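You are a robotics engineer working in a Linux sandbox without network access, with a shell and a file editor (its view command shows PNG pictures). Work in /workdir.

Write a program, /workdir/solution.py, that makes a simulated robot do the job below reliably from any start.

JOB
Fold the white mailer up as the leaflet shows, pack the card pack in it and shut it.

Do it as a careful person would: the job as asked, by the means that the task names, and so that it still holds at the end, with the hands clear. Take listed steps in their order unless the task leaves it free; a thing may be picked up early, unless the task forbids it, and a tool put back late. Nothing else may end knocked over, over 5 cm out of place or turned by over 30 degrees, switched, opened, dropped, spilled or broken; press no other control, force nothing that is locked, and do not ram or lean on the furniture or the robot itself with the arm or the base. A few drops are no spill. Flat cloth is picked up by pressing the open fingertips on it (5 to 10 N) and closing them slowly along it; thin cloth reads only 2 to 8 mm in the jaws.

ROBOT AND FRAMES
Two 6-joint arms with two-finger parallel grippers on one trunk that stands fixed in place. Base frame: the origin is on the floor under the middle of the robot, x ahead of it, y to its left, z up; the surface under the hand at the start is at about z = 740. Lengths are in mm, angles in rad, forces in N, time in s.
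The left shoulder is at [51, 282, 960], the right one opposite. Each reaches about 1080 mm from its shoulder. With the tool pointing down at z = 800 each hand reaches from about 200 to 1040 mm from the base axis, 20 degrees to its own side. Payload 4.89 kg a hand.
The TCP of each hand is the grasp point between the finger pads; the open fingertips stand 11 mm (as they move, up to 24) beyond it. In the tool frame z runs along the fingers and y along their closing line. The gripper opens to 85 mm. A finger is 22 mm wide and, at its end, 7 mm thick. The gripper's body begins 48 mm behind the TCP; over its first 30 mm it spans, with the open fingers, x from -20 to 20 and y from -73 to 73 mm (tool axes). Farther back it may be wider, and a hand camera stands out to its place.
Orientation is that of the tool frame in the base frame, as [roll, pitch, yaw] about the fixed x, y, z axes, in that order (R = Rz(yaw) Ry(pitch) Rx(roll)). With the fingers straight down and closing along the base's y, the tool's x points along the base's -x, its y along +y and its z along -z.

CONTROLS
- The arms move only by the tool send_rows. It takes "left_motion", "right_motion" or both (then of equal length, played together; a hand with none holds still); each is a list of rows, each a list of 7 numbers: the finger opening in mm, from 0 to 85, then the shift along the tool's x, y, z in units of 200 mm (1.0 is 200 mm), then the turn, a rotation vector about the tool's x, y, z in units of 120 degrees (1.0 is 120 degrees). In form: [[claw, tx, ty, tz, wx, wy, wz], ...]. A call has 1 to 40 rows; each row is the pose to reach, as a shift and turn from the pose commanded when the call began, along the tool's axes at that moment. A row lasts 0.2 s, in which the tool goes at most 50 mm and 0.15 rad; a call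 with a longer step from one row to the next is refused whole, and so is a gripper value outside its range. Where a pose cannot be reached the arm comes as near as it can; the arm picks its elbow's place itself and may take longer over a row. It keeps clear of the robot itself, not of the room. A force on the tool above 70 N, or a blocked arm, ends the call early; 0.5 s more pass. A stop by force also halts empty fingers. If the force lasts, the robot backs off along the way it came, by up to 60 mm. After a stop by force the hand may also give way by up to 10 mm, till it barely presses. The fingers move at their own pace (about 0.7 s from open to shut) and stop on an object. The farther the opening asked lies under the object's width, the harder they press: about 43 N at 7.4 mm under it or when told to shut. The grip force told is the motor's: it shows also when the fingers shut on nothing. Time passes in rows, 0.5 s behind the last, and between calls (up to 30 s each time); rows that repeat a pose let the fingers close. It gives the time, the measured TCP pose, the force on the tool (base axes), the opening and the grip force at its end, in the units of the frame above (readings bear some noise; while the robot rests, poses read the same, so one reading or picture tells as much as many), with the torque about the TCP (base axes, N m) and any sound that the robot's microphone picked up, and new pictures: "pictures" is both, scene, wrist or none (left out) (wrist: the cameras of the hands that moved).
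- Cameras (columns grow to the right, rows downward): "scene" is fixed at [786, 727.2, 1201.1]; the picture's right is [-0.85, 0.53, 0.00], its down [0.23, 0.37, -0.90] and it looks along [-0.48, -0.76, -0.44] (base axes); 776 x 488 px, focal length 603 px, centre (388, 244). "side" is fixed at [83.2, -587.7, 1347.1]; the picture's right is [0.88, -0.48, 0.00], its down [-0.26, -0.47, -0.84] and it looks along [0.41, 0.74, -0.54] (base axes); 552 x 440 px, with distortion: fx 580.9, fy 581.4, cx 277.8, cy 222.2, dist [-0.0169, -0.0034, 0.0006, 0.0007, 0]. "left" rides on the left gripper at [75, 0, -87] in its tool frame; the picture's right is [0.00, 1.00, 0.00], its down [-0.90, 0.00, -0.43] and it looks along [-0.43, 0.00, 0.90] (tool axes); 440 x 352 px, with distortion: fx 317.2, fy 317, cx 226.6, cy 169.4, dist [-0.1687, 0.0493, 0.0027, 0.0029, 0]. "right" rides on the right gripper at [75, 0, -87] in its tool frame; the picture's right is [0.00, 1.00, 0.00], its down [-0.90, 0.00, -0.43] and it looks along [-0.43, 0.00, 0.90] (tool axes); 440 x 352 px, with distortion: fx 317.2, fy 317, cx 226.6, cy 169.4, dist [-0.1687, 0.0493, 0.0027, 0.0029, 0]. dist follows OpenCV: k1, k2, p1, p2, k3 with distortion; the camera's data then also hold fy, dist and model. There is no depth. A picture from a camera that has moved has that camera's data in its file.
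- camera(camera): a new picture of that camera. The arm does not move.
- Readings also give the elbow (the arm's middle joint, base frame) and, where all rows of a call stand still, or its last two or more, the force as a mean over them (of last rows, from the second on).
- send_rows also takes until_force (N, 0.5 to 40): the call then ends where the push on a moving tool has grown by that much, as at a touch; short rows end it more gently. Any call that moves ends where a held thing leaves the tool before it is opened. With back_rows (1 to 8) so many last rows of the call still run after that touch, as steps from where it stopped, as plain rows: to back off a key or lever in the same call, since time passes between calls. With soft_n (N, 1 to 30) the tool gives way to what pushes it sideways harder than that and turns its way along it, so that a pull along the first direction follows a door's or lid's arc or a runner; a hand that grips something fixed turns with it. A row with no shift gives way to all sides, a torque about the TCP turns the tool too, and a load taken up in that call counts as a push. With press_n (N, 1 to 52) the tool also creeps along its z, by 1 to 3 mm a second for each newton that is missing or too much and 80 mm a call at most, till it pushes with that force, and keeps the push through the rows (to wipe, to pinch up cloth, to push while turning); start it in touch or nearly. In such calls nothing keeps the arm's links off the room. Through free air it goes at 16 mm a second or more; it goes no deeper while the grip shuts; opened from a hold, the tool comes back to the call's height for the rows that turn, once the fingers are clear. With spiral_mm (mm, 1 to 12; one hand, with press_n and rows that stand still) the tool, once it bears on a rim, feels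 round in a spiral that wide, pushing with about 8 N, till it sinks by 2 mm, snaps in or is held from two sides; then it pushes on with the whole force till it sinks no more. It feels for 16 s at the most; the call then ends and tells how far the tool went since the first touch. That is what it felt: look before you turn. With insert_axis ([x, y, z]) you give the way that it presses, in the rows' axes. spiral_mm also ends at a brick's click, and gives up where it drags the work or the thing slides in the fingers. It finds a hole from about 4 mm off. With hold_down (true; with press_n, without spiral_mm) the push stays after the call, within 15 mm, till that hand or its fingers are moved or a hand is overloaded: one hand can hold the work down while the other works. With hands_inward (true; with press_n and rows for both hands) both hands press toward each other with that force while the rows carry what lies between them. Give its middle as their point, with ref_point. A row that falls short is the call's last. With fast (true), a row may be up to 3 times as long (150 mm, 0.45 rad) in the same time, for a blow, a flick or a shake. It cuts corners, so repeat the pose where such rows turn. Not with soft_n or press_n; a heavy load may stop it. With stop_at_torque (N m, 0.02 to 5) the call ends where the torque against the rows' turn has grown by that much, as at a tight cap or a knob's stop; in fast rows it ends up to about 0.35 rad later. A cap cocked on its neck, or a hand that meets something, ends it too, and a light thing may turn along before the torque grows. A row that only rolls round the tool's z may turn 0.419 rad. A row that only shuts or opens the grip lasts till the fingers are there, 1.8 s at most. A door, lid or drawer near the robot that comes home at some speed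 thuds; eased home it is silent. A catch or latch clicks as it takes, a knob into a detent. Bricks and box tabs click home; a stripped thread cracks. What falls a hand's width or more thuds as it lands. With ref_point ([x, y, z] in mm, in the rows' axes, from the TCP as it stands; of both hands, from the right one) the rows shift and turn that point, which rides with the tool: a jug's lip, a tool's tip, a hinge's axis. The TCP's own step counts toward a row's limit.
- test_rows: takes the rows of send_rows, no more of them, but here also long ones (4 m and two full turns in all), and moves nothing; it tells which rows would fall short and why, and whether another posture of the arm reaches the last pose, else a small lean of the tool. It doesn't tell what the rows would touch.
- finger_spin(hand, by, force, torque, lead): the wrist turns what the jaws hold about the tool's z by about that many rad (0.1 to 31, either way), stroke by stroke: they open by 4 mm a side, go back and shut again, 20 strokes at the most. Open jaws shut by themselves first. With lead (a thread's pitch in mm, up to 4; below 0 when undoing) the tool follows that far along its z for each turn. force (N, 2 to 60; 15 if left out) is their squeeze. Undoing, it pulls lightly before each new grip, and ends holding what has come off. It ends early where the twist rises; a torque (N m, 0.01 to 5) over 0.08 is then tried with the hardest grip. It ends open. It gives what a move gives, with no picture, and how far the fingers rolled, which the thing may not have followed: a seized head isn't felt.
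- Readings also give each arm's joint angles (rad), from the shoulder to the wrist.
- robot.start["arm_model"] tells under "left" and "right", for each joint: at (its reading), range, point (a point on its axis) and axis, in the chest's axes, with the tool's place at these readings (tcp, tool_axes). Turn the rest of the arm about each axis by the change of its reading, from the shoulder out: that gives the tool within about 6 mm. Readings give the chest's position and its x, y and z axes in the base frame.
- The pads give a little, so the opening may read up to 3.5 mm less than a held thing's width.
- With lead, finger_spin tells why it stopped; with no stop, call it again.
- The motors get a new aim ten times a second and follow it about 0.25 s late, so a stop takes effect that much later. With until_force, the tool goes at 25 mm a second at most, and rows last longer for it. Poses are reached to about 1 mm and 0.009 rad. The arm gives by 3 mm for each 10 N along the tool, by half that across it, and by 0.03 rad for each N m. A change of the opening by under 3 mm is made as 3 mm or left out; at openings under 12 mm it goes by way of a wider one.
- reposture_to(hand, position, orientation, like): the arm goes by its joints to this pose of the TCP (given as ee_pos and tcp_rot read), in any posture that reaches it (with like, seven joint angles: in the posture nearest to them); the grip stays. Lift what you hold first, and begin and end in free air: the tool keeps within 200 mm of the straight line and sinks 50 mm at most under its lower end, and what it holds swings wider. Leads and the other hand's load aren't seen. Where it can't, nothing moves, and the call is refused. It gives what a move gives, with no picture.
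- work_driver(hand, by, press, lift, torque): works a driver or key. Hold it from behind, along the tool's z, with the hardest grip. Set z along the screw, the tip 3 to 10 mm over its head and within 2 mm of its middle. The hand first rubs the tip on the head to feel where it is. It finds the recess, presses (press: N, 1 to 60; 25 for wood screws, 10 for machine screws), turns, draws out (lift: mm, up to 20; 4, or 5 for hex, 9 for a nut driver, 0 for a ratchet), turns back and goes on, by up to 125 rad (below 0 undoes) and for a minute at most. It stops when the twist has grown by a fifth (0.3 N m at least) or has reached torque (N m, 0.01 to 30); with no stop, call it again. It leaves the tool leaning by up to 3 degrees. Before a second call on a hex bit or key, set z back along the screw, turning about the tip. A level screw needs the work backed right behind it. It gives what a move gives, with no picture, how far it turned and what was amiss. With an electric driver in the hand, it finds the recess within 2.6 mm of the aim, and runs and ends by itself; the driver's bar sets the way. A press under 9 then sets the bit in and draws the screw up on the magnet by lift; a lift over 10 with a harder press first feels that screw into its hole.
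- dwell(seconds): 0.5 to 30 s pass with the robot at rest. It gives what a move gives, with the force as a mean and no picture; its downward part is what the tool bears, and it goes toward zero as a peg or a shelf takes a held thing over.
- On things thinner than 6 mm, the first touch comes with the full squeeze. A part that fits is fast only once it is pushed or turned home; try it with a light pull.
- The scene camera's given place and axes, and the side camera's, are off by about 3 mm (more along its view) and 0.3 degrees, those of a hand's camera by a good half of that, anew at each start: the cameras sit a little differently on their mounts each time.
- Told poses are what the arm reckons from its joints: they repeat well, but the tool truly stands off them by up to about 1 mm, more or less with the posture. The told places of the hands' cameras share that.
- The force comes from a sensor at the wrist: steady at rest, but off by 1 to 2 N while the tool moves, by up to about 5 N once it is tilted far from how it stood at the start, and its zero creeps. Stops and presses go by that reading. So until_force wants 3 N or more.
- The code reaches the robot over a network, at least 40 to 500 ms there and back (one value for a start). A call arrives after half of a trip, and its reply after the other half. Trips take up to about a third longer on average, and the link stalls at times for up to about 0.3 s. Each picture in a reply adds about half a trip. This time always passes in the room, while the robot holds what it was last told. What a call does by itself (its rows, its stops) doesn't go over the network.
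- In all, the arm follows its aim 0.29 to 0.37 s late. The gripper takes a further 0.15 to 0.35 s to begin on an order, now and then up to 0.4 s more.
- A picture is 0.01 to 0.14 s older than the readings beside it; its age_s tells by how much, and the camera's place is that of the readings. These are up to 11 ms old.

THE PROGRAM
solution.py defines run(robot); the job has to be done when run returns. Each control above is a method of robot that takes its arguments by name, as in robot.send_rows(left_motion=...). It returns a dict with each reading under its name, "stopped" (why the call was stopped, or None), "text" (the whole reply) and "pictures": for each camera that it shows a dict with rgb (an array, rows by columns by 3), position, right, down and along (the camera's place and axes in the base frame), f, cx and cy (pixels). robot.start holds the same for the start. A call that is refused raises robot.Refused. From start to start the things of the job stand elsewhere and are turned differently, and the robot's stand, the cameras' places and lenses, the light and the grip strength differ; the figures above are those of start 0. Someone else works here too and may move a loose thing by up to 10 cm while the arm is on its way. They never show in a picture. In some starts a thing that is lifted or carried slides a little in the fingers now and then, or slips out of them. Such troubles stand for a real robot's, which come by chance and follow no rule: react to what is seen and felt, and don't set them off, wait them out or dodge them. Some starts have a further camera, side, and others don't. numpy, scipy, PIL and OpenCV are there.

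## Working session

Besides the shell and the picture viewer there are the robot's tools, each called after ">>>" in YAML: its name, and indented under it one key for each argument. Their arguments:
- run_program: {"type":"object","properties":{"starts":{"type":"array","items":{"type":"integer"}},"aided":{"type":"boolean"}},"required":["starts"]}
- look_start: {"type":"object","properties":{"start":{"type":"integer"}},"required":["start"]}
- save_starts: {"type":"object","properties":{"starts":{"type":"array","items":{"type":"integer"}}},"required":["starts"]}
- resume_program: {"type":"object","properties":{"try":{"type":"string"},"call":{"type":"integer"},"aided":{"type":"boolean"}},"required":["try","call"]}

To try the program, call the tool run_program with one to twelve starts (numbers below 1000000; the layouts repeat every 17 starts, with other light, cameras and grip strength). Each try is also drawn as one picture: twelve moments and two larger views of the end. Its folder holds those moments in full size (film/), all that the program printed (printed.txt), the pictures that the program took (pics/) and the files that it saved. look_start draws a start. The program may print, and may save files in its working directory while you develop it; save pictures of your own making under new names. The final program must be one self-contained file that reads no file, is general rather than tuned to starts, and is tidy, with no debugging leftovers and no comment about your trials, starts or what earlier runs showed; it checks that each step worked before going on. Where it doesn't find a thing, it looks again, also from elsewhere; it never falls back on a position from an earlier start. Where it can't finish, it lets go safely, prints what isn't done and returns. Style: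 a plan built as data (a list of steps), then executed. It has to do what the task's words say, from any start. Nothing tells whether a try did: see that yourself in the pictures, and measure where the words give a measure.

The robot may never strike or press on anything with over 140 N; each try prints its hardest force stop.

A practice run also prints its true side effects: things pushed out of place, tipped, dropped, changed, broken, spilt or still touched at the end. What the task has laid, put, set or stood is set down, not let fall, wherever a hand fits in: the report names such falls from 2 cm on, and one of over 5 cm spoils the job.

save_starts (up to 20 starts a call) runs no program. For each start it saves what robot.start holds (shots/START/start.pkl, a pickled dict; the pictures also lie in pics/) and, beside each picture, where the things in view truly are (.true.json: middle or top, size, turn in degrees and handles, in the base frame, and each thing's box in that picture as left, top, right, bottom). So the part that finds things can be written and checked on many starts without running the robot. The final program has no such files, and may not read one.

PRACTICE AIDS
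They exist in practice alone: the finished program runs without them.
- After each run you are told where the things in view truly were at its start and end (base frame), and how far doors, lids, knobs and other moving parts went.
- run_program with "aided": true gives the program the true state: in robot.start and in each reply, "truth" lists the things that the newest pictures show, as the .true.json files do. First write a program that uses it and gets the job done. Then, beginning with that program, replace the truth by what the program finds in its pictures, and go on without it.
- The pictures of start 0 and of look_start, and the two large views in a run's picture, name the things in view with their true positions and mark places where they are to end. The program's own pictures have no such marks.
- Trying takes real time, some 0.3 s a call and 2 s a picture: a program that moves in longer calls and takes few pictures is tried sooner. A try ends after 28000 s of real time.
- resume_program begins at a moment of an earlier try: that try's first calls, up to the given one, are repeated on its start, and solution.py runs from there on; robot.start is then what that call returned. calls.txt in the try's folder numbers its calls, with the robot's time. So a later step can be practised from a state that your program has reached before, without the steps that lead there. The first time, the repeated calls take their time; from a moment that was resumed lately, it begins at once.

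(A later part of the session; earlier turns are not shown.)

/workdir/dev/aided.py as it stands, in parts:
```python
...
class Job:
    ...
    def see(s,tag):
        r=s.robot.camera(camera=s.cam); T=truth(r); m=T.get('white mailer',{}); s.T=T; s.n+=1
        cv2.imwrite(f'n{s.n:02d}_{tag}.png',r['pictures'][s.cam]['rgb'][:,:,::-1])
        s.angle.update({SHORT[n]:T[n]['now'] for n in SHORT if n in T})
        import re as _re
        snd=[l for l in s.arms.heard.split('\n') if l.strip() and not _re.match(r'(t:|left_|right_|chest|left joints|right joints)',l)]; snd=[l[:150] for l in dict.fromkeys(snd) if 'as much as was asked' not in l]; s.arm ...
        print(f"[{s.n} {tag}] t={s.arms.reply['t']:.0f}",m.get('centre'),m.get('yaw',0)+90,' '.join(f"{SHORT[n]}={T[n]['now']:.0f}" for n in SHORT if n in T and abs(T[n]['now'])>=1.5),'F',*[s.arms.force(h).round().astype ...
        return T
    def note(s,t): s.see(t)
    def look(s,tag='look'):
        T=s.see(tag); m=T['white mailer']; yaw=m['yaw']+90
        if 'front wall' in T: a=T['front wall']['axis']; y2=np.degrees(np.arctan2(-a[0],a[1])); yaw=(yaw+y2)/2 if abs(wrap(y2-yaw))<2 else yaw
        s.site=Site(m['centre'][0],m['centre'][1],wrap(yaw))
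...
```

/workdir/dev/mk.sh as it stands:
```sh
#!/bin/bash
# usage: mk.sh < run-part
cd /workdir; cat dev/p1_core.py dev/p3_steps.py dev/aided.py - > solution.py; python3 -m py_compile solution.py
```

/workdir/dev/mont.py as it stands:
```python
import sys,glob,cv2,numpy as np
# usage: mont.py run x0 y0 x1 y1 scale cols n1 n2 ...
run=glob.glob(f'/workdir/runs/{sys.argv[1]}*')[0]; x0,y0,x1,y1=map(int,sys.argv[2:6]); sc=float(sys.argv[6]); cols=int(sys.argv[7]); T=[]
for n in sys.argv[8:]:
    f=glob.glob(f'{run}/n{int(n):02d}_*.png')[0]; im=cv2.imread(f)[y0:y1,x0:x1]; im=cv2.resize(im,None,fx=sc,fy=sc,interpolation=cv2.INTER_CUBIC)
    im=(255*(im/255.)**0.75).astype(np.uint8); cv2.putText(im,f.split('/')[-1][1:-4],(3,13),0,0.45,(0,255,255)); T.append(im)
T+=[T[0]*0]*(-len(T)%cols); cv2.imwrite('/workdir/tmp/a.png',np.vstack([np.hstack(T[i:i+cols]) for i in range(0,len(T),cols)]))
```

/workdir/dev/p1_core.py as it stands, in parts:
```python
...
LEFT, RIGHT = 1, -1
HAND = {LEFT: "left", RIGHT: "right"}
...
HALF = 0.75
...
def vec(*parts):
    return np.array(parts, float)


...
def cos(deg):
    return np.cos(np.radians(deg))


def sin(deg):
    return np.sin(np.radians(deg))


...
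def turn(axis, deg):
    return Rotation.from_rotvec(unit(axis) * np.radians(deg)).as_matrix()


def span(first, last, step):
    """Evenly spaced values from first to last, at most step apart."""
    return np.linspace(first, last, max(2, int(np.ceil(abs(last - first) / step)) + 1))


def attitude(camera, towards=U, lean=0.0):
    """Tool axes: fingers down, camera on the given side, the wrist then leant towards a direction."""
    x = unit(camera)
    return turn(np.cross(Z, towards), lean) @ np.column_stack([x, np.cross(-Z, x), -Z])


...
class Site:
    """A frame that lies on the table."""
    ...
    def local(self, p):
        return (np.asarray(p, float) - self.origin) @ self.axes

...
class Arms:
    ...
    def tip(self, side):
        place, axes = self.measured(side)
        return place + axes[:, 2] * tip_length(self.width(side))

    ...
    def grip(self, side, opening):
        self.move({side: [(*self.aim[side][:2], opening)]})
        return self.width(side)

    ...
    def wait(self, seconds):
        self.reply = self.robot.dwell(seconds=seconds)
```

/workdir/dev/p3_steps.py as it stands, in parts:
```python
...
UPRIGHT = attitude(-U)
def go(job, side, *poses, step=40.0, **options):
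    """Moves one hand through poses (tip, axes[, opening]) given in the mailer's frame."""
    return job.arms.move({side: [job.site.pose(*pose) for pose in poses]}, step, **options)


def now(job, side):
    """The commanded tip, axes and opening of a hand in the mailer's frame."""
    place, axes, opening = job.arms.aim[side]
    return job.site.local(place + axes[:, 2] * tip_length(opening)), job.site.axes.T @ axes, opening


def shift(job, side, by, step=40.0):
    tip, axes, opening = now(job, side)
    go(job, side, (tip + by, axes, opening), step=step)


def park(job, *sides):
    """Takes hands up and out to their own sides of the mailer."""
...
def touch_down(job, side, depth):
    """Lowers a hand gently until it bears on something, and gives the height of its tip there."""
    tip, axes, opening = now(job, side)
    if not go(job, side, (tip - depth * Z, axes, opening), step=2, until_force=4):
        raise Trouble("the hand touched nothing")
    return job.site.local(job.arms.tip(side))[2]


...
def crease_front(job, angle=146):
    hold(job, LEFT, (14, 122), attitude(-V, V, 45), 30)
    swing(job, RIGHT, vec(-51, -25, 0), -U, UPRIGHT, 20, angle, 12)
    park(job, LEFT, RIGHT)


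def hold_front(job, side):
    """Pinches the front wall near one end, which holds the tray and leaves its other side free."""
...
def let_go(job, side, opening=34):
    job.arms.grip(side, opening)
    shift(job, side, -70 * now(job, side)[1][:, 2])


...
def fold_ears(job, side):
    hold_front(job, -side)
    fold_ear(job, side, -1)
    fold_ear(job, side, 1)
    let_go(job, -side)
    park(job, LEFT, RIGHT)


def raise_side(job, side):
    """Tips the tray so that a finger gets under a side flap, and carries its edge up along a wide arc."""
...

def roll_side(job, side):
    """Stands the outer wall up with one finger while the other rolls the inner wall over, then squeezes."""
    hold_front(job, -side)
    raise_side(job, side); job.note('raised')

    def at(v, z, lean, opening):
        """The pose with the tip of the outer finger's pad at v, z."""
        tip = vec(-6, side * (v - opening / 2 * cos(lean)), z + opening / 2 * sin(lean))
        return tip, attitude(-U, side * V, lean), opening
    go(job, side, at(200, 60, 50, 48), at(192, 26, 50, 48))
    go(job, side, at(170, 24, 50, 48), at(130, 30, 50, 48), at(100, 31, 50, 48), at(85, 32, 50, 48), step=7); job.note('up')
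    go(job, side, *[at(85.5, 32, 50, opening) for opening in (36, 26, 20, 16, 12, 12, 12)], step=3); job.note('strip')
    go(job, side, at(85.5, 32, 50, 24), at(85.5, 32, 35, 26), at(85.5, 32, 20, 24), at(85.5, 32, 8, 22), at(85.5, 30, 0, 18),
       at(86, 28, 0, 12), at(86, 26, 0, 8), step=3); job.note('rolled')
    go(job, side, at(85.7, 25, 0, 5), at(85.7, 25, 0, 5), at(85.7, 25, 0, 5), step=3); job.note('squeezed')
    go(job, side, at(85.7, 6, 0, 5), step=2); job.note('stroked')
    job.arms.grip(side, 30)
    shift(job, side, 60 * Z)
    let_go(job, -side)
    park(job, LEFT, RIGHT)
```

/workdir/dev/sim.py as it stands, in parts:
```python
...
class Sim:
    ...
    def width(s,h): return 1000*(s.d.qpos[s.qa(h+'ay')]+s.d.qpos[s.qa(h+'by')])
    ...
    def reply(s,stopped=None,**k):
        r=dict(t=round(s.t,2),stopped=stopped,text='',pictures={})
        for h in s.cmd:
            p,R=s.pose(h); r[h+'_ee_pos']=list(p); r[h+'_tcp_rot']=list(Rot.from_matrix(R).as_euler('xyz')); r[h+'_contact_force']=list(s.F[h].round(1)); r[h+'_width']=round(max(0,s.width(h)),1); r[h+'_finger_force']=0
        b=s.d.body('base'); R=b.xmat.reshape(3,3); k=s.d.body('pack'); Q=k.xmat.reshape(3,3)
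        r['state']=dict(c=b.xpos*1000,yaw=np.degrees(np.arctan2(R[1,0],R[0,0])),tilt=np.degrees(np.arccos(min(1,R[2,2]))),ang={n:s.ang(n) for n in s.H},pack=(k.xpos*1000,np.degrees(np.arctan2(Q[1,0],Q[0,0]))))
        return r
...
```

>>> resume_program:
  try: "019_start13"
  call: 95
  aided: true

```text
start 13: the program ran to its end; ended at 285 s after 27 calls; force stops 0; side effects: card mailer front is still touched; picture: runs/026_start13/film.png
truly, at the start (base frame, mm): white mailer middle [439.0, 173.0, 741.0], turned -93.0 degrees; card pack middle [502.0, -143.0, 752.0], turned -71.0 degrees; white mailer inside top [443.0, 173.0, 742.0], turned -93.0 degrees; white mailer right lid wing middle [584.0, 71.0, 741.0], turned to 0.0 degrees (shut 90.0, open 0.0); white mailer right back ear middle [506.0, 64.0, 741.0], turned to 0.0 degrees (shut 90.0, open 0.0); white mailer right inner wall middle [431.0, 13.0, 741.0], turned to 0.0 degrees (shut 90.0, open 0.0); white mailer left inner wall middle [447.0, 333.0, 741.0], turned to 0.0 degrees (shut 90.0, open 0.0); white mailer right wall top middle [432.0, 38.0, 741.0], turned to -0.0 degrees (shut 90.0, open 0.0); white mailer left wall top middle [446.0, 308.0, 741.0], turned to -0.0 degrees (shut 90.0, open 0.0); white mailer left back ear middle [517.0, 274.0, 741.0], turned to 0.0 degrees (shut 90.0, open 0.0); white mailer right outer wall middle [433.0, 64.0, 741.0], turned to -0.0 degrees (shut 90.0, open 0.0); mailer leaflet middle [818.0, 147.0, 873.0], turned -109.0 degrees; white mailer tuck flap middle [657.0, 162.0, 741.0], turned to -0.0 degrees (shut 90.0, open 0.0); white mailer left outer wall middle [444.0, 282.0, 741.0], turned to -0.0 degrees (shut 90.0,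 open 0.0); white mailer lid middle [586.0, 166.0, 741.0], turned to -0.0 degrees (shut 90.0, open 0.0); white mailer left lid wing middle [593.0, 260.0, 741.0], turned to 0.0 degrees (shut 90.0, open 0.0)
truly, at the end (base frame, mm): white mailer middle [448.0, 176.0, 742.0], turned -91.0 degrees; card pack middle [502.0, -143.0, 752.0], turned -71.0 degrees; white mailer inside top [452.0, 176.0, 742.0], turned -91.0 degrees; white mailer left front ear middle [419.0, 262.0, 764.0], turned to 84.5 degrees (shut 90.0, open 0.0); white mailer front wall middle [396.0, 176.0, 765.0], turned to 88.8 degrees (shut 90.0, open 0.0); white mailer right wall top middle [447.0, 92.0, 789.0], turned to 82.8 degrees (shut 90.0, open 0.0); white mailer right lid wing middle [510.0, 80.0, 839.0], turned to 0.1 degrees (shut 90.0, open 0.0); white mailer right inner wall middle [447.0, 95.0, 766.0], turned to 96.2 degrees (shut 90.0, open 0.0); white mailer right outer wall middle [447.0, 90.0, 765.0], turned to 89.4 degrees (shut 90.0, open 0.0); white mailer left outer wall middle [449.0, 285.0, 742.0], turned to 0.8 degrees (shut 90.0, open 0.0); white mailer right front ear middle [417.0, 92.0, 764.0], turned to 89.4 degrees (shut 90.0, open 0.0); white mailer left back ear middle [481.0, 262.0, 766.0], turned to 81.3 degrees (shut 90.0, open 0.0); white mailer left wall top middle [449.0, 311.0, 742.0], turned to 1.1 degrees (shut 90.0, open 0.0); white mailer lid middle [511.0, 175.0, 837.0], turned to -0.1 degrees (shut 90.0, open 0.0); white mailer back wall middle [501.0, 175.0, 765.0], turned to 83.2 degrees (shut 90.0, open 0.0); white mailer tuck flap middle [520.0, 175.0, 907.0], turned to 0.5 degrees (shut 90.0, open 0.0)
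truly, parts that move: white mailer right lid wing turns from 90 (shut) to 0 (open) degrees: 0 at the start, 0 to 0.1 on the way, 0.1 at the end; white mailer right back ear turns from 90 (shut) to 0 (open) degrees: 0 at the start, 0 to 90.5 on the way, 89.4 at the end; white mailer right inner wall turns from 90 (shut) to 0 (open) degrees: 0 at the start, 0 to 105.2 on the way, 96.2 at the end; white mailer left inner wall turns from 90 (shut) to 0 (open) degrees: 0 at the start, 0 to 0 on the way, -0 at the end; white mailer right wall top turns from 90 (shut) to 0 (open) degrees: -0 at the start, -0 to 84.2 on the way, 82.8 at the end; white mailer left wall top turns from 90 (shut) to 0 (open) degrees: -0 at the start, -0 to 1.1 on the way, 1.1 at the end; white mailer left back ear turns from 90 (shut) to 0 (open) degrees: 0 at the start, 0 to 81.4 on the way, 81.3 at the end; white mailer right outer wall turns from 90 (shut) to 0 (open) degrees: -0 at the start, -0 to 90.5 on the way, 89.4 at the end
[1 look] t=250 [447.0, 174.0, 741.0] -1.0 F=89 B=80 lfe=84 rfe=90 lbe=81 rbe=90 rO=90 rT=33 rI=25 F [0 2 0] [ 3 -2  2] w 2 48
[2 strip] t=254 [448.0, 175.0, 742.0] 0.0 F=89 B=81 lfe=84 rfe=89 lbe=81 rbe=89 rO=88 rT=76 rI=62 F [1 3 1] [ 1 -2 12] w 2 14
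22.8
[3 a] t=257 [447.0, 175.0, 741.0] -1.0 F=89 B=82 lfe=84 rfe=90 lbe=81 rbe=90 rO=90 rT=67 rI=57 F [0 5 1] [ 1 -5  4] w 2 35
[4 deep] t=261 [447.0, 176.0, 741.0] -1.0 F=89 B=83 lfe=84 rfe=90 lbe=81 rbe=90 rO=90 rT=80 rI=69 F [0 2 0] [ 0 -3  2] w 2 29 stopped in row 5 (right hand): the held thing left the tool; the commanded pose is now the measured onet: 261.1
[5 w16] t=263 [448.0, 176.0, 744.0] 0.0 F=92 B=84 lfe=84 rfe=90 lbe=81 rbe=90 rO=90 rT=84 rI=82 F [0 2 2] [ 0 -2 -2] w 2 15
[6 w8] t=267 [447.0, 175.0, 745.0] -1.0 F=91 B=83 lfe=84 rfe=90 lbe=81 rbe=89 rO=90 rT=73 rI=104 F [0 0 0] [ 0 -1 -1] w 2 8 stopped in row 5 (right hand): the held thing left the tool; the commanded pose is now the measured onet: 266.8
[7 w5] t=269 [447.0, 175.0, 745.0] -1.0 F=91 B=83 lfe=84 rfe=90 lbe=81 rbe=89 rO=90 rT=75 rI=105 F [ 0 -3  0] [-1  2  0] w 2 6
20.7
[8 stroked] t=273 [447.0, 175.0, 741.0] -1.0 F=89 B=83 lfe=84 rfe=89 lbe=81 rbe=89 rO=90 rT=80 rI=101 F [ 0 -1 -2] [0 2 6] w 2 6
[ -5.6 -83.1   6.1]
[9 g30] t=276 [447.0, 176.0, 742.0] -1.0 F=89 B=83 lfe=84 rfe=89 lbe=81 rbe=89 rO=90 rT=79 rI=100 F [0 0 0] [0 0 0] w 2 30
49.20007909211596
[10 touch] t=281 [448.0, 176.0, 742.0] -1.0 F=89 B=83 lfe=84 rfe=89 lbe=81 rbe=89 rO=90 rT=81 rI=98 F [0 0 0] [0 0 1] w 2 0
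[11 down] t=283 [448.0, 176.0, 741.0] -1.0 F=89 B=83 lfe=84 rfe=89 lbe=81 rbe=89 rO=89 rT=83 rI=96 F [ 1 -1 -1] [-2  0  6] w 2 0
[12 free] t=284 [448.0, 176.0, 742.0] -1.0 F=89 B=83 lfe=84 rfe=89 lbe=81 rbe=89 rO=89 rT=83 rI=96 F [0 0 1] [-1 -1  0] w 2 0
```

```bash
cd /workdir; sed -n 14,40p runs/019_start13/calls.txt; python3 dev/mont.py 019 100 120 440 400 2 2 4 6
```

```text
14 36.8 s send_rows
15 38.1 s send_rows
16 41.6 s send_rows
17 41.9 s camera
18 45.3 s send_rows
19 47.9 s send_rows
20 51.7 s send_rows
21 53.4 s send_rows
22 54.5 s send_rows
23 56.4 s send_rows
24 63.7 s send_rows
25 76.5 s dwell
26 76.7 s camera
27 80.8 s send_rows
28 81.8 s send_rows
29 84.1 s send_rows
30 89.3 s send_rows
31 91.0 s send_rows
32 92.3 s send_rows
33 95.8 s send_rows
34 96.1 s camera
35 100.3 s send_rows
36 102.7 s send_rows
37 105.4 s send_rows
38 112.1 s send_rows
39 124.8 s dwell
40 125.1 s camera
```

View /workdir/tmp/a.png

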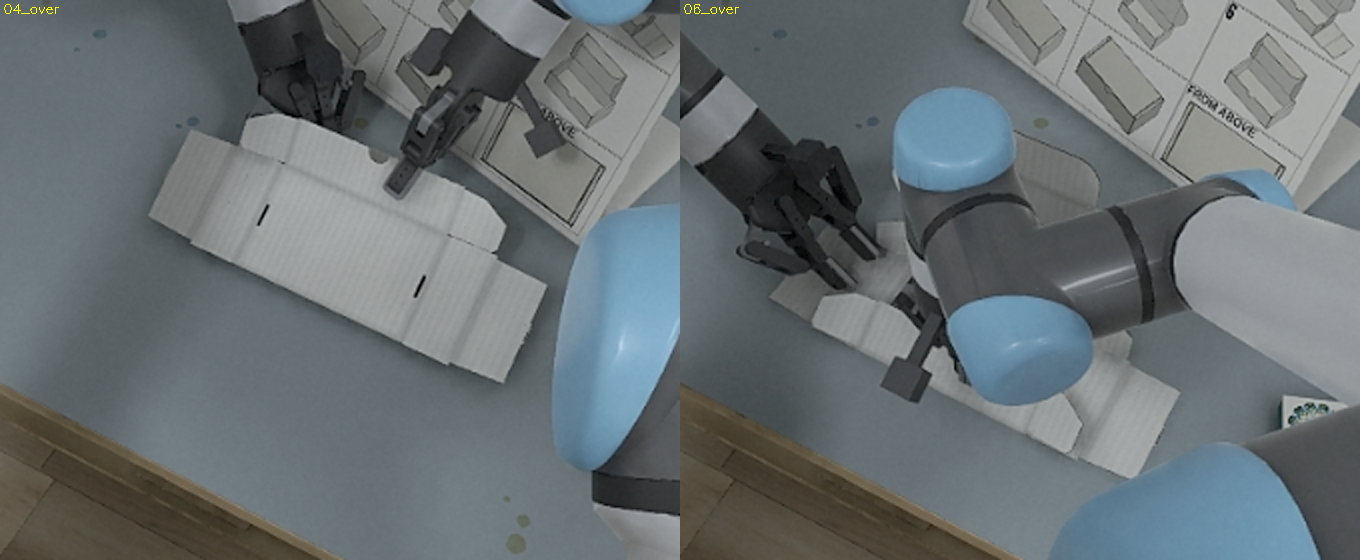

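```bash
cd /workdir && dev/mk.sh <<'EOF'

def run(robot):
    job=Job(robot); job.site=Site(441,173,-2); A=job.arms
    A.aim[RIGHT]=(*A.aim[RIGHT][:2],0.0); A.aim[LEFT]=(*A.aim[LEFT][:2],0.0)
    axes = attitude(-V, -V, 15)
    def at(a, wall, reach):
        point = vec(51 - 102 * cos(a), -25, HALF + 102 * sin(a)) + reach * vec(-cos(wall), 0, sin(wall))
        return point, turn(V, wall - 90) @ axes, 0
    for a,w,r in ((151,130,14),(155,130,14),(159,130,14),(163,132,14),(166,134,14)):
        go(job,RIGHT,at(a,w,r),step=4); job.see('a%d'%a); print(job.site.local(A.tip(RIGHT)).round(1),at(a,w,r)[0].round(1))
    A.wait(10); job.see('held')
    go(job, RIGHT, *[at(a,np.interp(a,[25,166],[84,134]),15.7) for a in span(166, 84, 5)], step=12); job.see('84')
    shift(job, LEFT, vec(0, 10, 25))
    go(job, LEFT, (vec(130, 250, 120), now(job, LEFT)[1]))
    go(job, RIGHT, *[at(a, 102,15.7) for a in span(84, 5, 5)], at(1, 100,15.7), at(1, 68,15.7), step=12); job.see('down')
    let_go(job, RIGHT, 50); job.see('free')
    park(job, LEFT, RIGHT); job.look()
    crease_front(job,156); job.look(); fold_ears(job,RIGHT); job.look()
EOF
```

```text
(no output)
```

>>> resume_program:
  try: "019_start13"
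  call: 24
  aided: true

```text
start 13: the program ran to its end; ended at 184 s after 50 calls; force stops 0; side effects: none; picture: runs/027_start13/film.png
truly, at the start (base frame, mm): white mailer middle [439.0, 173.0, 741.0], turned -93.0 degrees; card pack middle [502.0, -143.0, 752.0], turned -71.0 degrees; white mailer inside top [443.0, 173.0, 742.0], turned -93.0 degrees; white mailer right lid wing middle [584.0, 71.0, 741.0], turned to 0.0 degrees (shut 90.0, open 0.0); white mailer right back ear middle [506.0, 64.0, 741.0], turned to 0.0 degrees (shut 90.0, open 0.0); white mailer right inner wall middle [431.0, 13.0, 741.0], turned to 0.0 degrees (shut 90.0, open 0.0); white mailer left inner wall middle [447.0, 333.0, 741.0], turned to 0.0 degrees (shut 90.0, open 0.0); white mailer right wall top middle [432.0, 38.0, 741.0], turned to -0.0 degrees (shut 90.0, open 0.0); white mailer left wall top middle [446.0, 308.0, 741.0], turned to -0.0 degrees (shut 90.0, open 0.0); white mailer left back ear middle [517.0, 274.0, 741.0], turned to 0.0 degrees (shut 90.0, open 0.0); white mailer right outer wall middle [433.0, 64.0, 741.0], turned to -0.0 degrees (shut 90.0, open 0.0); mailer leaflet middle [818.0, 147.0, 873.0], turned -109.0 degrees; white mailer tuck flap middle [657.0, 162.0, 741.0], turned to -0.0 degrees (shut 90.0, open 0.0); white mailer left outer wall middle [444.0, 282.0, 741.0], turned to -0.0 degrees (shut 90.0, open 0.0); white mailer lid middle [586.0, 166.0, 741.0], turned to -0.0 degrees (shut 90.0, open 0.0); white mailer left lid wing middle [593.0, 260.0, 741.0], turned to 0.0 degrees (shut 90.0, open 0.0)
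truly, at the end (base frame, mm): white mailer middle [440.0, 174.0, 741.0], turned -91.0 degrees; card pack middle [502.0, -143.0, 752.0], turned -71.0 degrees; white mailer inside top [444.0, 174.0, 742.0], turned -91.0 degrees; white mailer right lid wing middle [495.0, 78.0, 840.0], turned to 0.2 degrees (shut 90.0, open 0.0); white mailer left lid wing middle [499.0, 267.0, 840.0], turned to 0.5 degrees (shut 90.0, open 0.0); white mailer right inner wall middle [436.0, 13.0, 742.0], turned to 0.0 degrees (shut 90.0, open 0.0); white mailer left inner wall middle [443.0, 334.0, 742.0], turned to 1.3 degrees (shut 90.0, open 0.0); white mailer right front ear middle [376.0, 72.0, 763.0], turned to -27.1 degrees (shut 90.0, open 0.0); white mailer right wall top middle [437.0, 39.0, 741.0], turned to 0.0 degrees (shut 90.0, open 0.0); white mailer left front ear middle [382.0, 279.0, 763.0], turned to -22.5 degrees (shut 90.0, open 0.0); white mailer left wall top middle [443.0, 309.0, 741.0], turned to 1.2 degrees (shut 90.0, open 0.0); white mailer right outer wall middle [437.0, 64.0, 741.0], turned to 0.5 degrees (shut 90.0, open 0.0); white mailer right back ear middle [470.0, 86.0, 765.0], turned to 81.2 degrees (shut 90.0, open 0.0); white mailer left back ear middle [495.0, 278.0, 763.0], turned to 0.4 degrees (shut 90.0, open 0.0); white mailer left outer wall middle [442.0, 283.0, 741.0], turned to 0.1 degrees (shut 90.0, open 0.0); white mailer tuck flap middle [498.0, 172.0, 908.0], turned to 1.2 degrees (shut 90.0, open 0.0)
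truly, parts that move: white mailer right lid wing turns from 90 (shut) to 0 (open) degrees: 0 at the start, 0 to 0.2 on the way, 0.2 at the end; white mailer right back ear turns from 90 (shut) to 0 (open) degrees: 0 at the start, 0 to 154.8 on the way, 81.2 at the end; white mailer right inner wall turns from 90 (shut) to 0 (open) degrees: 0 at the start, 0 to 0 on the way, 0 at the end; white mailer left inner wall turns from 90 (shut) to 0 (open) degrees: 0 at the start, 0 to 1.4 on the way, 1.3 at the end; white mailer right wall top turns from 90 (shut) to 0 (open) degrees: -0 at the start, -0 to -0 on the way, 0 at the end; white mailer left wall top turns from 90 (shut) to 0 (open) degrees: -0 at the start, -0 to 2.3 on the way, 1.2 at the end; white mailer left back ear turns from 90 (shut) to 0 (open) degrees: 0 at the start, -6.5 to 0.5 on the way, 0.4 at the end; white mailer right outer wall turns from 90 (shut) to 0 (open) degrees: -0 at the start, -5.1 to 1.1 on the way, 0.5 at the end
[1 a151] t=65 [538.0, 170.0, 770.0] -1.0 F=-23 B=145 Lid=7 lfe=-15 lbe=-2 lO=-4 rO=-4 F [-6 -2 30] [15  8 19] w 0 2
[153.  -23.6  65.4] [149.2 -25.   60.9]
[2 a155] t=67 [541.0, 170.0, 770.0] -1.0 F=-30 B=146 Lid=12 lfe=-24 lbe=-3 lO=-4 rO=-4 F [-6 -2 30] [20  8 20] w 0 2
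[157.8 -23.7  59.6] [152.4 -25.   54.6]
[3 a159] t=69 [544.0, 170.0, 769.0] -2.0 F=-36 B=148 Lid=17 lfe=-33 lbe=-5 lO=-4 rO=-4 F [-6 -3 30] [22  7 19] w 0 2
[162.1 -23.7  53.2] [155.2 -25.   48. ]
[4 a163] t=70 [544.0, 170.0, 766.0] -2.0 F=-38 B=151 Lid=17 lfe=-38 lbe=-6 lO=-5 rO=-4 F [-4 -3 28] [19  5 22] w 0 2
[163.3 -23.8  47.5] [157.9 -25.   41. ]
[5 a166] t=72 [544.0, 170.0, 766.0] -2.0 F=-36 B=152 Lid=17 lfe=-63 lbe=-6 lO=-5 rO=-5 F [-5 -2 30] [16  5 31] w 0 2
[164.1 -24.   45.9] [159.7 -25.   35.5]
[6 held] t=83 [544.0, 170.0, 766.0] -2.0 F=-37 B=152 Lid=18 lfe=-63 lbe=-6 lO=-5 rO=-5 F [-6 -1 31] [14  4 32] w 0 2
[7 84] t=88 [484.0, 172.0, 792.0] -2.0 F=22 B=83 lfe=-35 F [-6 -4 28] [ 1  2 10] w 0 2
[8 down] t=97 [437.0, 174.0, 741.0] -2.0 F=68 B=78 Lid=4 lfe=-13 F [0 0 2] [ 1 -1 10] w 0 2
[9 free] t=101 [439.0, 174.0, 745.0] -2.0 F=49 B=78 Lid=4 lfe=-23 F [-1  0  2] [1 0 0] w 0 50
[10 look] t=105 [439.0, 174.0, 745.0] -2.0 lfe=-23 F [0 0 0] [-1 -1  1] w 0 50
[11 over] t=134 [441.0, 174.0, 741.0] -1.0 F=158 B=78 Lid=5 lfe=-51 rfe=-50 lT=2 F [ 0  0 35] [-4 -1  6] w 31 0
[12 look] t=143 [441.0, 174.0, 741.0] -1.0 lfe=-22 rfe=-26 F [0 0 0] [ 0  0 -1] w 30 0
[13 ear] t=160 [440.0, 174.0, 741.0] -1.0 F=90 B=78 lfe=-22 rfe=-27 F [0 0 0] [ 3 -1  1] w 2 0
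[14 ear] t=172 [440.0, 174.0, 741.0] -1.0 F=90 B=84 Lid=5 lfe=-22 rfe=-27 rbe=155 F [0 1 1] [ 3 -1  1] w 2 0
[15 look] t=183 [440.0, 174.0, 741.0] -1.0 lfe=-22 rfe=-27 rbe=81 F [ 0 -1  0] [ 0 -1  0] w 34 0
```

```bash
cd /workdir
python3 - <<'EOF'
s=open('/workdir/dev/p3_steps.py').read()
a=s.index("def roll_side")
s=s[:a]+'''def square_back(job, side):
    """Pinches the back ear of a side and turns the back wall upright with it."""
    axes, tip = attitude(-U, -U, 25), vec(29, side * 83.4, 20)
    go(job, side, (tip + vec(-40, side * 6, 90), axes, 30), (tip + side * 2 * V, axes, 30), (tip, axes, 0))
    job.arms.grip(side, 0)
    pivot, forward = vec(51, 0, HALF), turn(-V, 12)
    go(job, side, (pivot + forward @ (tip - pivot), forward @ axes), step=3)


def roll_side(job, side, square=False):
    """Stands the outer wall up with one finger while the other rolls the inner wall over and into its slot."""
    hold_front(job, -side)
    raise_side(job, side); job.note('raised')

    def at(v, z, lean, opening):
        """The pose with the tip of the outer finger's pad at v, z."""
        tip = vec(-6, side * (v - opening / 2 * cos(lean)), z + opening / 2 * sin(lean))
        return tip, attitude(-U, side * V, lean), opening
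    go(job, side, at(200, 60, 50, 48), at(192, 26, 50, 48))
    go(job, side, at(170, 24, 50, 48), at(130, 30, 50, 48), at(100, 31, 50, 48), at(85.5, 32, 50, 48), step=7); job.note('up')
    finish_side(job, side, square, at)


def finish_side(job, side, square, at):
    go(job, side, at(85.5, 30, 38, 48), at(85.5, 27, 25, 45), at(85.5, 22, 12, 41), at(85.5, 14, 0, 36), at(85.5, 10, 0, 30),
       *[at(86, z, 0, opening) for opening, z in ((26, 12), (22, 14), (19, 16), (16, 18), (12, 21), (12, 23), (8, 25), (8, 27))],
       step=4); job.note('rolled')
    go(job, side, *[at(85.8, 25, 0, 5)] * 3, step=3); job.note('squeezed'); print(job.arms.reply[HAND[side]+'_finger_force'])
    if square:
        let_go(job, -side); job.note('let go')
        square_back(job, -side); job.note('square')
    go(job, side, at(85.8, 5, 0, 5), step=2, until_force=25); job.note('stroked')
    job.arms.grip(side, 30)
    shift(job, side, 70 * Z)
    go(job, side, (vec(0, side * 83, 56), UPRIGHT))
    touch_down(job, side, 14); job.note('touch')
    shift(job, side, -3 * Z, 2); job.note('pressed')
    shift(job, side, 50 * Z)
    let_go(job, -side)
    park(job, LEFT, RIGHT)
'''
open('/workdir/dev/p3_steps.py','w').write(s)
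EOF
dev/mk.sh <<'EOF'

def run(robot):
    job=Job(robot); job.look(); A=job.arms; side=RIGHT
    A.aim[-side]=(*A.aim[-side][:2],0.0)
    def at(v, z, lean, opening):
        tip = vec(-6, side * (v - opening / 2 * cos(lean)), z + opening / 2 * sin(lean))
        return tip, attitude(-U, side * V, lean), opening
    finish_side(job,side,True,at); job.look()
    roll_side(job,LEFT); job.look()
EOF
```

```text
(no output)
```

>>> resume_program:
  try: "019_start13"
  call: 95
  aided: true

```text
start 13: the program crashed; ended at 281 s after 19 calls; force stops 0; side effects: card mailer left back ear is still touched; card mailer right inner is still touched; picture: runs/028_start13/film.png
truly, at the start (base frame, mm): white mailer middle [439.0, 173.0, 741.0], turned -93.0 degrees; card pack middle [502.0, -143.0, 752.0], turned -71.0 degrees; white mailer inside top [443.0, 173.0, 742.0], turned -93.0 degrees; white mailer right lid wing middle [584.0, 71.0, 741.0], turned to 0.0 degrees (shut 90.0, open 0.0); white mailer right back ear middle [506.0, 64.0, 741.0], turned to 0.0 degrees (shut 90.0, open 0.0); white mailer right inner wall middle [431.0, 13.0, 741.0], turned to 0.0 degrees (shut 90.0, open 0.0); white mailer left inner wall middle [447.0, 333.0, 741.0], turned to 0.0 degrees (shut 90.0, open 0.0); white mailer right wall top middle [432.0, 38.0, 741.0], turned to -0.0 degrees (shut 90.0, open 0.0); white mailer left wall top middle [446.0, 308.0, 741.0], turned to -0.0 degrees (shut 90.0, open 0.0); white mailer left back ear middle [517.0, 274.0, 741.0], turned to 0.0 degrees (shut 90.0, open 0.0); white mailer right outer wall middle [433.0, 64.0, 741.0], turned to -0.0 degrees (shut 90.0, open 0.0); mailer leaflet middle [818.0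, 147.0, 873.0], turned -109.0 degrees; white mailer tuck flap middle [657.0, 162.0, 741.0], turned to -0.0 degrees (shut 90.0, open 0.0); white mailer left outer wall middle [444.0, 282.0, 741.0], turned to -0.0 degrees (shut 90.0, open 0.0); white mailer lid middle [586.0, 166.0, 741.0], turned to -0.0 degrees (shut 90.0, open 0.0); white mailer left lid wing middle [593.0, 260.0, 741.0], turned to 0.0 degrees (shut 90.0, open 0.0)
truly, at the end (base frame, mm): white mailer middle [449.0, 173.0, 741.0], turned -88.0 degrees; card pack middle [502.0, -143.0, 752.0], turned -71.0 degrees; white mailer inside top [453.0, 174.0, 742.0], turned -88.0 degrees; white mailer left back ear middle [475.0, 258.0, 763.0], turned to 88.1 degrees (shut 90.0, open 0.0); white mailer left outer wall middle [446.0, 283.0, 742.0], turned to 0.8 degrees (shut 90.0, open 0.0); white mailer left front ear middle [417.0, 258.0, 764.0], turned to 84.5 degrees (shut 90.0, open 0.0); white mailer right inner wall middle [452.0, 63.0, 773.0], turned to 90.2 degrees (shut 90.0, open 0.0); white mailer right front ear middle [422.0, 87.0, 764.0], turned to 84.3 degrees (shut 90.0, open 0.0); white mailer left wall top middle [445.0, 309.0, 742.0], turned to 1.1 degrees (shut 90.0, open 0.0); white mailer right outer wall middle [452.0, 66.0, 750.0], turned to 22.4 degrees (shut 90.0, open 0.0); white mailer right wall top middle [453.0, 43.0, 762.0], turned to 44.0 degrees (shut 90.0, open 0.0); white mailer right lid wing middle [501.0, 80.0, 841.0], turned to 0.1 degrees (shut 90.0, open 0.0); white mailer left lid wing middle [495.0, 269.0, 841.0], turned to 0.4 degrees (shut 90.0, open 0.0); white mailer left inner wall middle [444.0, 334.0, 743.0], turned to -0.0 degrees (shut 90.0, open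 0.0); white mailer back wall middle [499.0, 175.0, 765.0], turned to 91.4 degrees (shut 90.0, open 0.0); white mailer front wall middle [397.0, 172.0, 764.0], turned to 88.7 degrees (shut 90.0, open 0.0)
truly, parts that move: white mailer right lid wing turns from 90 (shut) to 0 (open) degrees: 0 at the start, 0 to 0.1 on the way, 0.1 at the end; white mailer right back ear turns from 90 (shut) to 0 (open) degrees: 0 at the start, 0 to 90.5 on the way, 86.9 at the end; white mailer right inner wall turns from 90 (shut) to 0 (open) degrees: 0 at the start, 0 to 114.3 on the way, 90.2 at the end; white mailer left inner wall turns from 90 (shut) to 0 (open) degrees: 0 at the start, 0 to 0 on the way, -0 at the end; white mailer right wall top turns from 90 (shut) to 0 (open) degrees: -0 at the start, -0 to 67.2 on the way, 44 at the end; white mailer left wall top turns from 90 (shut) to 0 (open) degrees: -0 at the start, -0 to 1.1 on the way, 1.1 at the end; white mailer left back ear turns from 90 (shut) to 0 (open) degrees: 0 at the start, 0 to 90.2 on the way, 88.1 at the end; white mailer right outer wall turns from 90 (shut) to 0 (open) degrees: -0 at the start, -0 to 90.5 on the way, 22.4 at the end
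[1 look] t=250 [447.0, 174.0, 741.0] -1.0 F=89 B=80 lfe=84 rfe=90 lbe=81 rbe=90 rO=90 rT=33 rI=25 F [0 2 0] [ 3 -2  2] w 2 48
[2 rolled] t=257 [448.0, 175.0, 746.0] -1.0 F=92 B=82 lfe=84 rfe=90 lbe=81 rbe=90 rO=90 rT=67 rI=111 F [0 3 2] [ 1 -4 -1] w 2 8 stopped in row 20 (right hand): the held thing left the tool; the commanded pose is now the measured onet: 257.0
[3 squeezed] t=259 [448.0, 175.0, 745.0] -1.0 F=92 B=82 lfe=84 rfe=90 lbe=81 rbe=90 rO=90 rT=67 rI=113 F [0 1 1] [ 1 -2  1] w 2 6
25.1
[4 let go] t=262 [448.0, 175.0, 745.0] -1.0 F=92 B=82 lfe=84 rfe=90 lbe=81 rbe=90 rO=90 rT=67 rI=113 F [0 0 0] [ 0 -2  0] w 34 6
[5 square] t=270 [447.0, 174.0, 744.0] 0.0 B=92 lfe=84 rfe=90 lbe=90 rbe=90 rO=90 rT=66 rI=114 F [2 2 4] [-2 -3  0] w 2 6
[6 stroked] t=273 [447.0, 175.0, 741.0] 0.0 B=92 lfe=84 rfe=90 lbe=90 rbe=90 rO=90 rT=66 rI=114 F [2 0 0] [-1 -1  1] w 2 6
Traceback (most recent call last):
  File "solution.py", line 444, in run
    finish_side(job,side,True,at); job.look()
    ~~~~~~~~~~~^^^^^^^^^^^^^^^^^^
  File "solution.py", line 404, in finish_side
    touch_down(job, side, 14); job.note('touch')
    ~~~~~~~~~~^^^^^^^^^^^^^^^
  File "solution.py", line 229, in touch_down
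    raise Trouble("the hand touched nothing")
<run_path>.Trouble: the hand touched nothing
```

```bash
cd /workdir && tail -12 runs/028_start13/calls.txt
dev/mk.sh <<'EOF'

def run(robot):
    job=Job(robot); job.look(); A=job.arms; side=RIGHT
    A.aim[-side]=(*A.aim[-side][:2],0.0); A.aim[side]=(*A.aim[side][:2],5.0)
    for i in range(6):
        shift(job,side,-4*Z,2); job.see('down'); print(job.site.local(A.tip(side)).round(1),A.reply['right_finger_force'],A.width(side))
    A.grip(side,30); job.see('g30')
EOF
```

```text
103 262.3 s send_rows
104 262.6 s camera
105 267.5 s send_rows
106 268.7 s send_rows
107 270.3 s send_rows
108 270.6 s camera
109 273.4 s send_rows
110 273.7 s camera
111 275.3 s send_rows
112 276.6 s send_rows
113 278.3 s send_rows
114 280.6 s send_rows
```

>>> resume_program:
  try: "028_start13"
  call: 108
  aided: true

```text
start 13: the program ran to its end; ended at 285 s after 15 calls; force stops 0; side effects: card mailer is still touched; card mailer left back ear is still touched; card mailer right inner is still touched; picture: runs/029_start13/film.png
truly, at the start (base frame, mm): white mailer middle [439.0, 173.0, 741.0], turned -93.0 degrees; card pack middle [502.0, -143.0, 752.0], turned -71.0 degrees; white mailer inside top [443.0, 173.0, 742.0], turned -93.0 degrees; white mailer right lid wing middle [584.0, 71.0, 741.0], turned to 0.0 degrees (shut 90.0, open 0.0); white mailer right back ear middle [506.0, 64.0, 741.0], turned to 0.0 degrees (shut 90.0, open 0.0); white mailer right inner wall middle [431.0, 13.0, 741.0], turned to 0.0 degrees (shut 90.0, open 0.0); white mailer left inner wall middle [447.0, 333.0, 741.0], turned to 0.0 degrees (shut 90.0, open 0.0); white mailer right wall top middle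 [432.0, 38.0, 741.0], turned to -0.0 degrees (shut 90.0, open 0.0); white mailer left wall top middle [446.0, 308.0, 741.0], turned to -0.0 degrees (shut 90.0, open 0.0); white mailer left back ear middle [517.0, 274.0, 741.0], turned to 0.0 degrees (shut 90.0, open 0.0); white mailer right outer wall middle [433.0, 64.0, 741.0], turned to -0.0 degrees (shut 90.0, open 0.0); mailer leaflet middle [818.0, 147.0, 873.0], turned -109.0 degrees; white mailer tuck flap middle [657.0, 162.0, 741.0], turned to -0.0 degrees (shut 90.0, open 0.0); white mailer left outer wall middle [444.0, 282.0, 741.0], turned to -0.0 degrees (shut 90.0, open 0.0); white mailer lid middle [586.0, 166.0, 741.0], turned to -0.0 degrees (shut 90.0, open 0.0); white mailer left lid wing middle [593.0, 260.0, 741.0], turned to 0.0 degrees (shut 90.0, open 0.0)
truly, at the end (base frame, mm): white mailer middle [447.0, 174.0, 743.0], turned -90.0 degrees; white mailer inside top [451.0, 174.0, 744.0], turned -90.0 degrees; white mailer right outer wall middle [446.0, 88.0, 767.0], turned to 88.8 degrees (shut 90.0, open 0.0); white mailer right inner wall middle [446.0, 98.0, 771.0], turned to 105.0 degrees (shut 90.0, open 0.0); white mailer left back ear middle [476.0, 257.0, 765.0], turned to 89.8 degrees (shut 90.0, open 0.0); white mailer right front ear middle [417.0, 90.0, 764.0], turned to 89.4 degrees (shut 90.0, open 0.0); white mailer right wall top middle [445.0, 89.0, 792.0], turned to 58.5 degrees (shut 90.0, open 0.0); white mailer left outer wall middle [447.0, 283.0, 742.0], turned to 0.5 degrees (shut 90.0, open 0.0); white mailer left front ear middle [418.0, 259.0, 763.0], turned to 84.4 degrees (shut 90.0, open 0.0); white mailer left wall top middle [447.0, 309.0, 742.0],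 turned to 1.1 degrees (shut 90.0, open 0.0); white mailer left lid wing middle [496.0, 269.0, 842.0], turned to 0.4 degrees (shut 90.0, open 0.0); white mailer left inner wall middle [447.0, 334.0, 743.0], turned to -0.0 degrees (shut 90.0, open 0.0); white mailer back wall middle [497.0, 174.0, 768.0], turned to 90.7 degrees (shut 90.0, open 0.0); white mailer front wall middle [396.0, 174.0, 765.0], turned to 90.8 degrees (shut 90.0, open 0.0); white mailer right lid wing middle [495.0, 80.0, 844.0], turned to 0.1 degrees (shut 90.0, open 0.0); white mailer lid middle [496.0, 174.0, 841.0], turned to -1.5 degrees (shut 90.0, open 0.0)
truly, parts that move: white mailer right lid wing turns from 90 (shut) to 0 (open) degrees: 0 at the start, 0 to 0.1 on the way, 0.1 at the end; white mailer right back ear turns from 90 (shut) to 0 (open) degrees: 0 at the start, 0 to 90.5 on the way, 89.4 at the end; white mailer right inner wall turns from 90 (shut) to 0 (open) degrees: 0 at the start, 0 to 114.5 on the way, 105 at the end; white mailer left inner wall turns from 90 (shut) to 0 (open) degrees: 0 at the start, 0 to 0 on the way, -0 at the end; white mailer right wall top turns from 90 (shut) to 0 (open) degrees: -0 at the start, -0 to 67.2 on the way, 58.5 at the end; white mailer left wall top turns from 90 (shut) to 0 (open) degrees: -0 at the start, -0 to 1.1 on the way, 1.1 at the end; white mailer left back ear turns from 90 (shut) to 0 (open) degrees: 0 at the start, 0 to 90.5 on the way, 89.8 at the end; white mailer right outer wall turns from 90 (shut) to 0 (open) degrees: -0 at the start, -0 to 90.5 on the way, 88.8 at the end
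[1 look] t=271 [447.0, 174.0, 744.0] 0.0 B=92 lfe=84 rfe=90 lbe=90 rbe=90 rO=90 rT=66 rI=114 F [2 2 4] [-1 -3  0] w 2 6
[2 down] t=272 [447.0, 175.0, 743.0] 0.0 B=92 lfe=84 rfe=90 lbe=90 rbe=90 rO=90 rT=66 rI=114 F [2 2 4] [ 0 -5  5] w 2 6
[ -7.2 -83.7  22.8] 25.1 6.5
[3 down] t=274 [447.0, 175.0, 743.0] 0.0 B=92 lfe=84 rfe=90 lbe=90 rbe=90 rO=90 rT=66 rI=114 F [3 2 2] [-2 -4 12] w 2 6
[ -7.1 -83.5  22.4] 26.0 6.5
[4 down] t=276 [447.0, 175.0, 742.0] 0.0 B=92 lfe=84 rfe=90 lbe=90 rbe=90 rO=90 rT=66 rI=114 F [3 2 0] [-2 -4 18] w 2 6
[ -6.4 -83.4  20.3] 25.3 6.5
[5 down] t=277 [447.0, 175.0, 742.0] 0.0 B=92 lfe=84 rfe=90 lbe=90 rbe=90 rO=90 rT=66 rI=114 F [3 3 0] [-2 -8 26] w 2 6
[ -6.4 -83.3  20. ] 26.0 6.5
[6 down] t=280 [446.0, 175.0, 742.0] 0.0 F=91 B=92 lfe=84 rfe=90 lbe=90 rbe=90 rO=90 rT=67 rI=114 F [2 2 0] [-2 -4  6] w 2 6
[ -7.3 -82.8   7.6] 5.6 6.5
[7 down] t=281 [446.0, 175.0, 742.0] -1.0 F=91 B=92 lfe=84 rfe=90 lbe=90 rbe=90 rO=90 rT=66 rI=114 F [2 2 0] [-1 -3  6] w 2 6
[ -6.9 -82.9   3.4] 5.4 6.5
[8 g30] t=284 [447.0, 174.0, 743.0] 0.0 F=91 B=91 lfe=84 rfe=89 lbe=90 rbe=89 rO=89 rT=58 rI=105 F [ 1 -2 -1] [0 0 0] w 2 30
```

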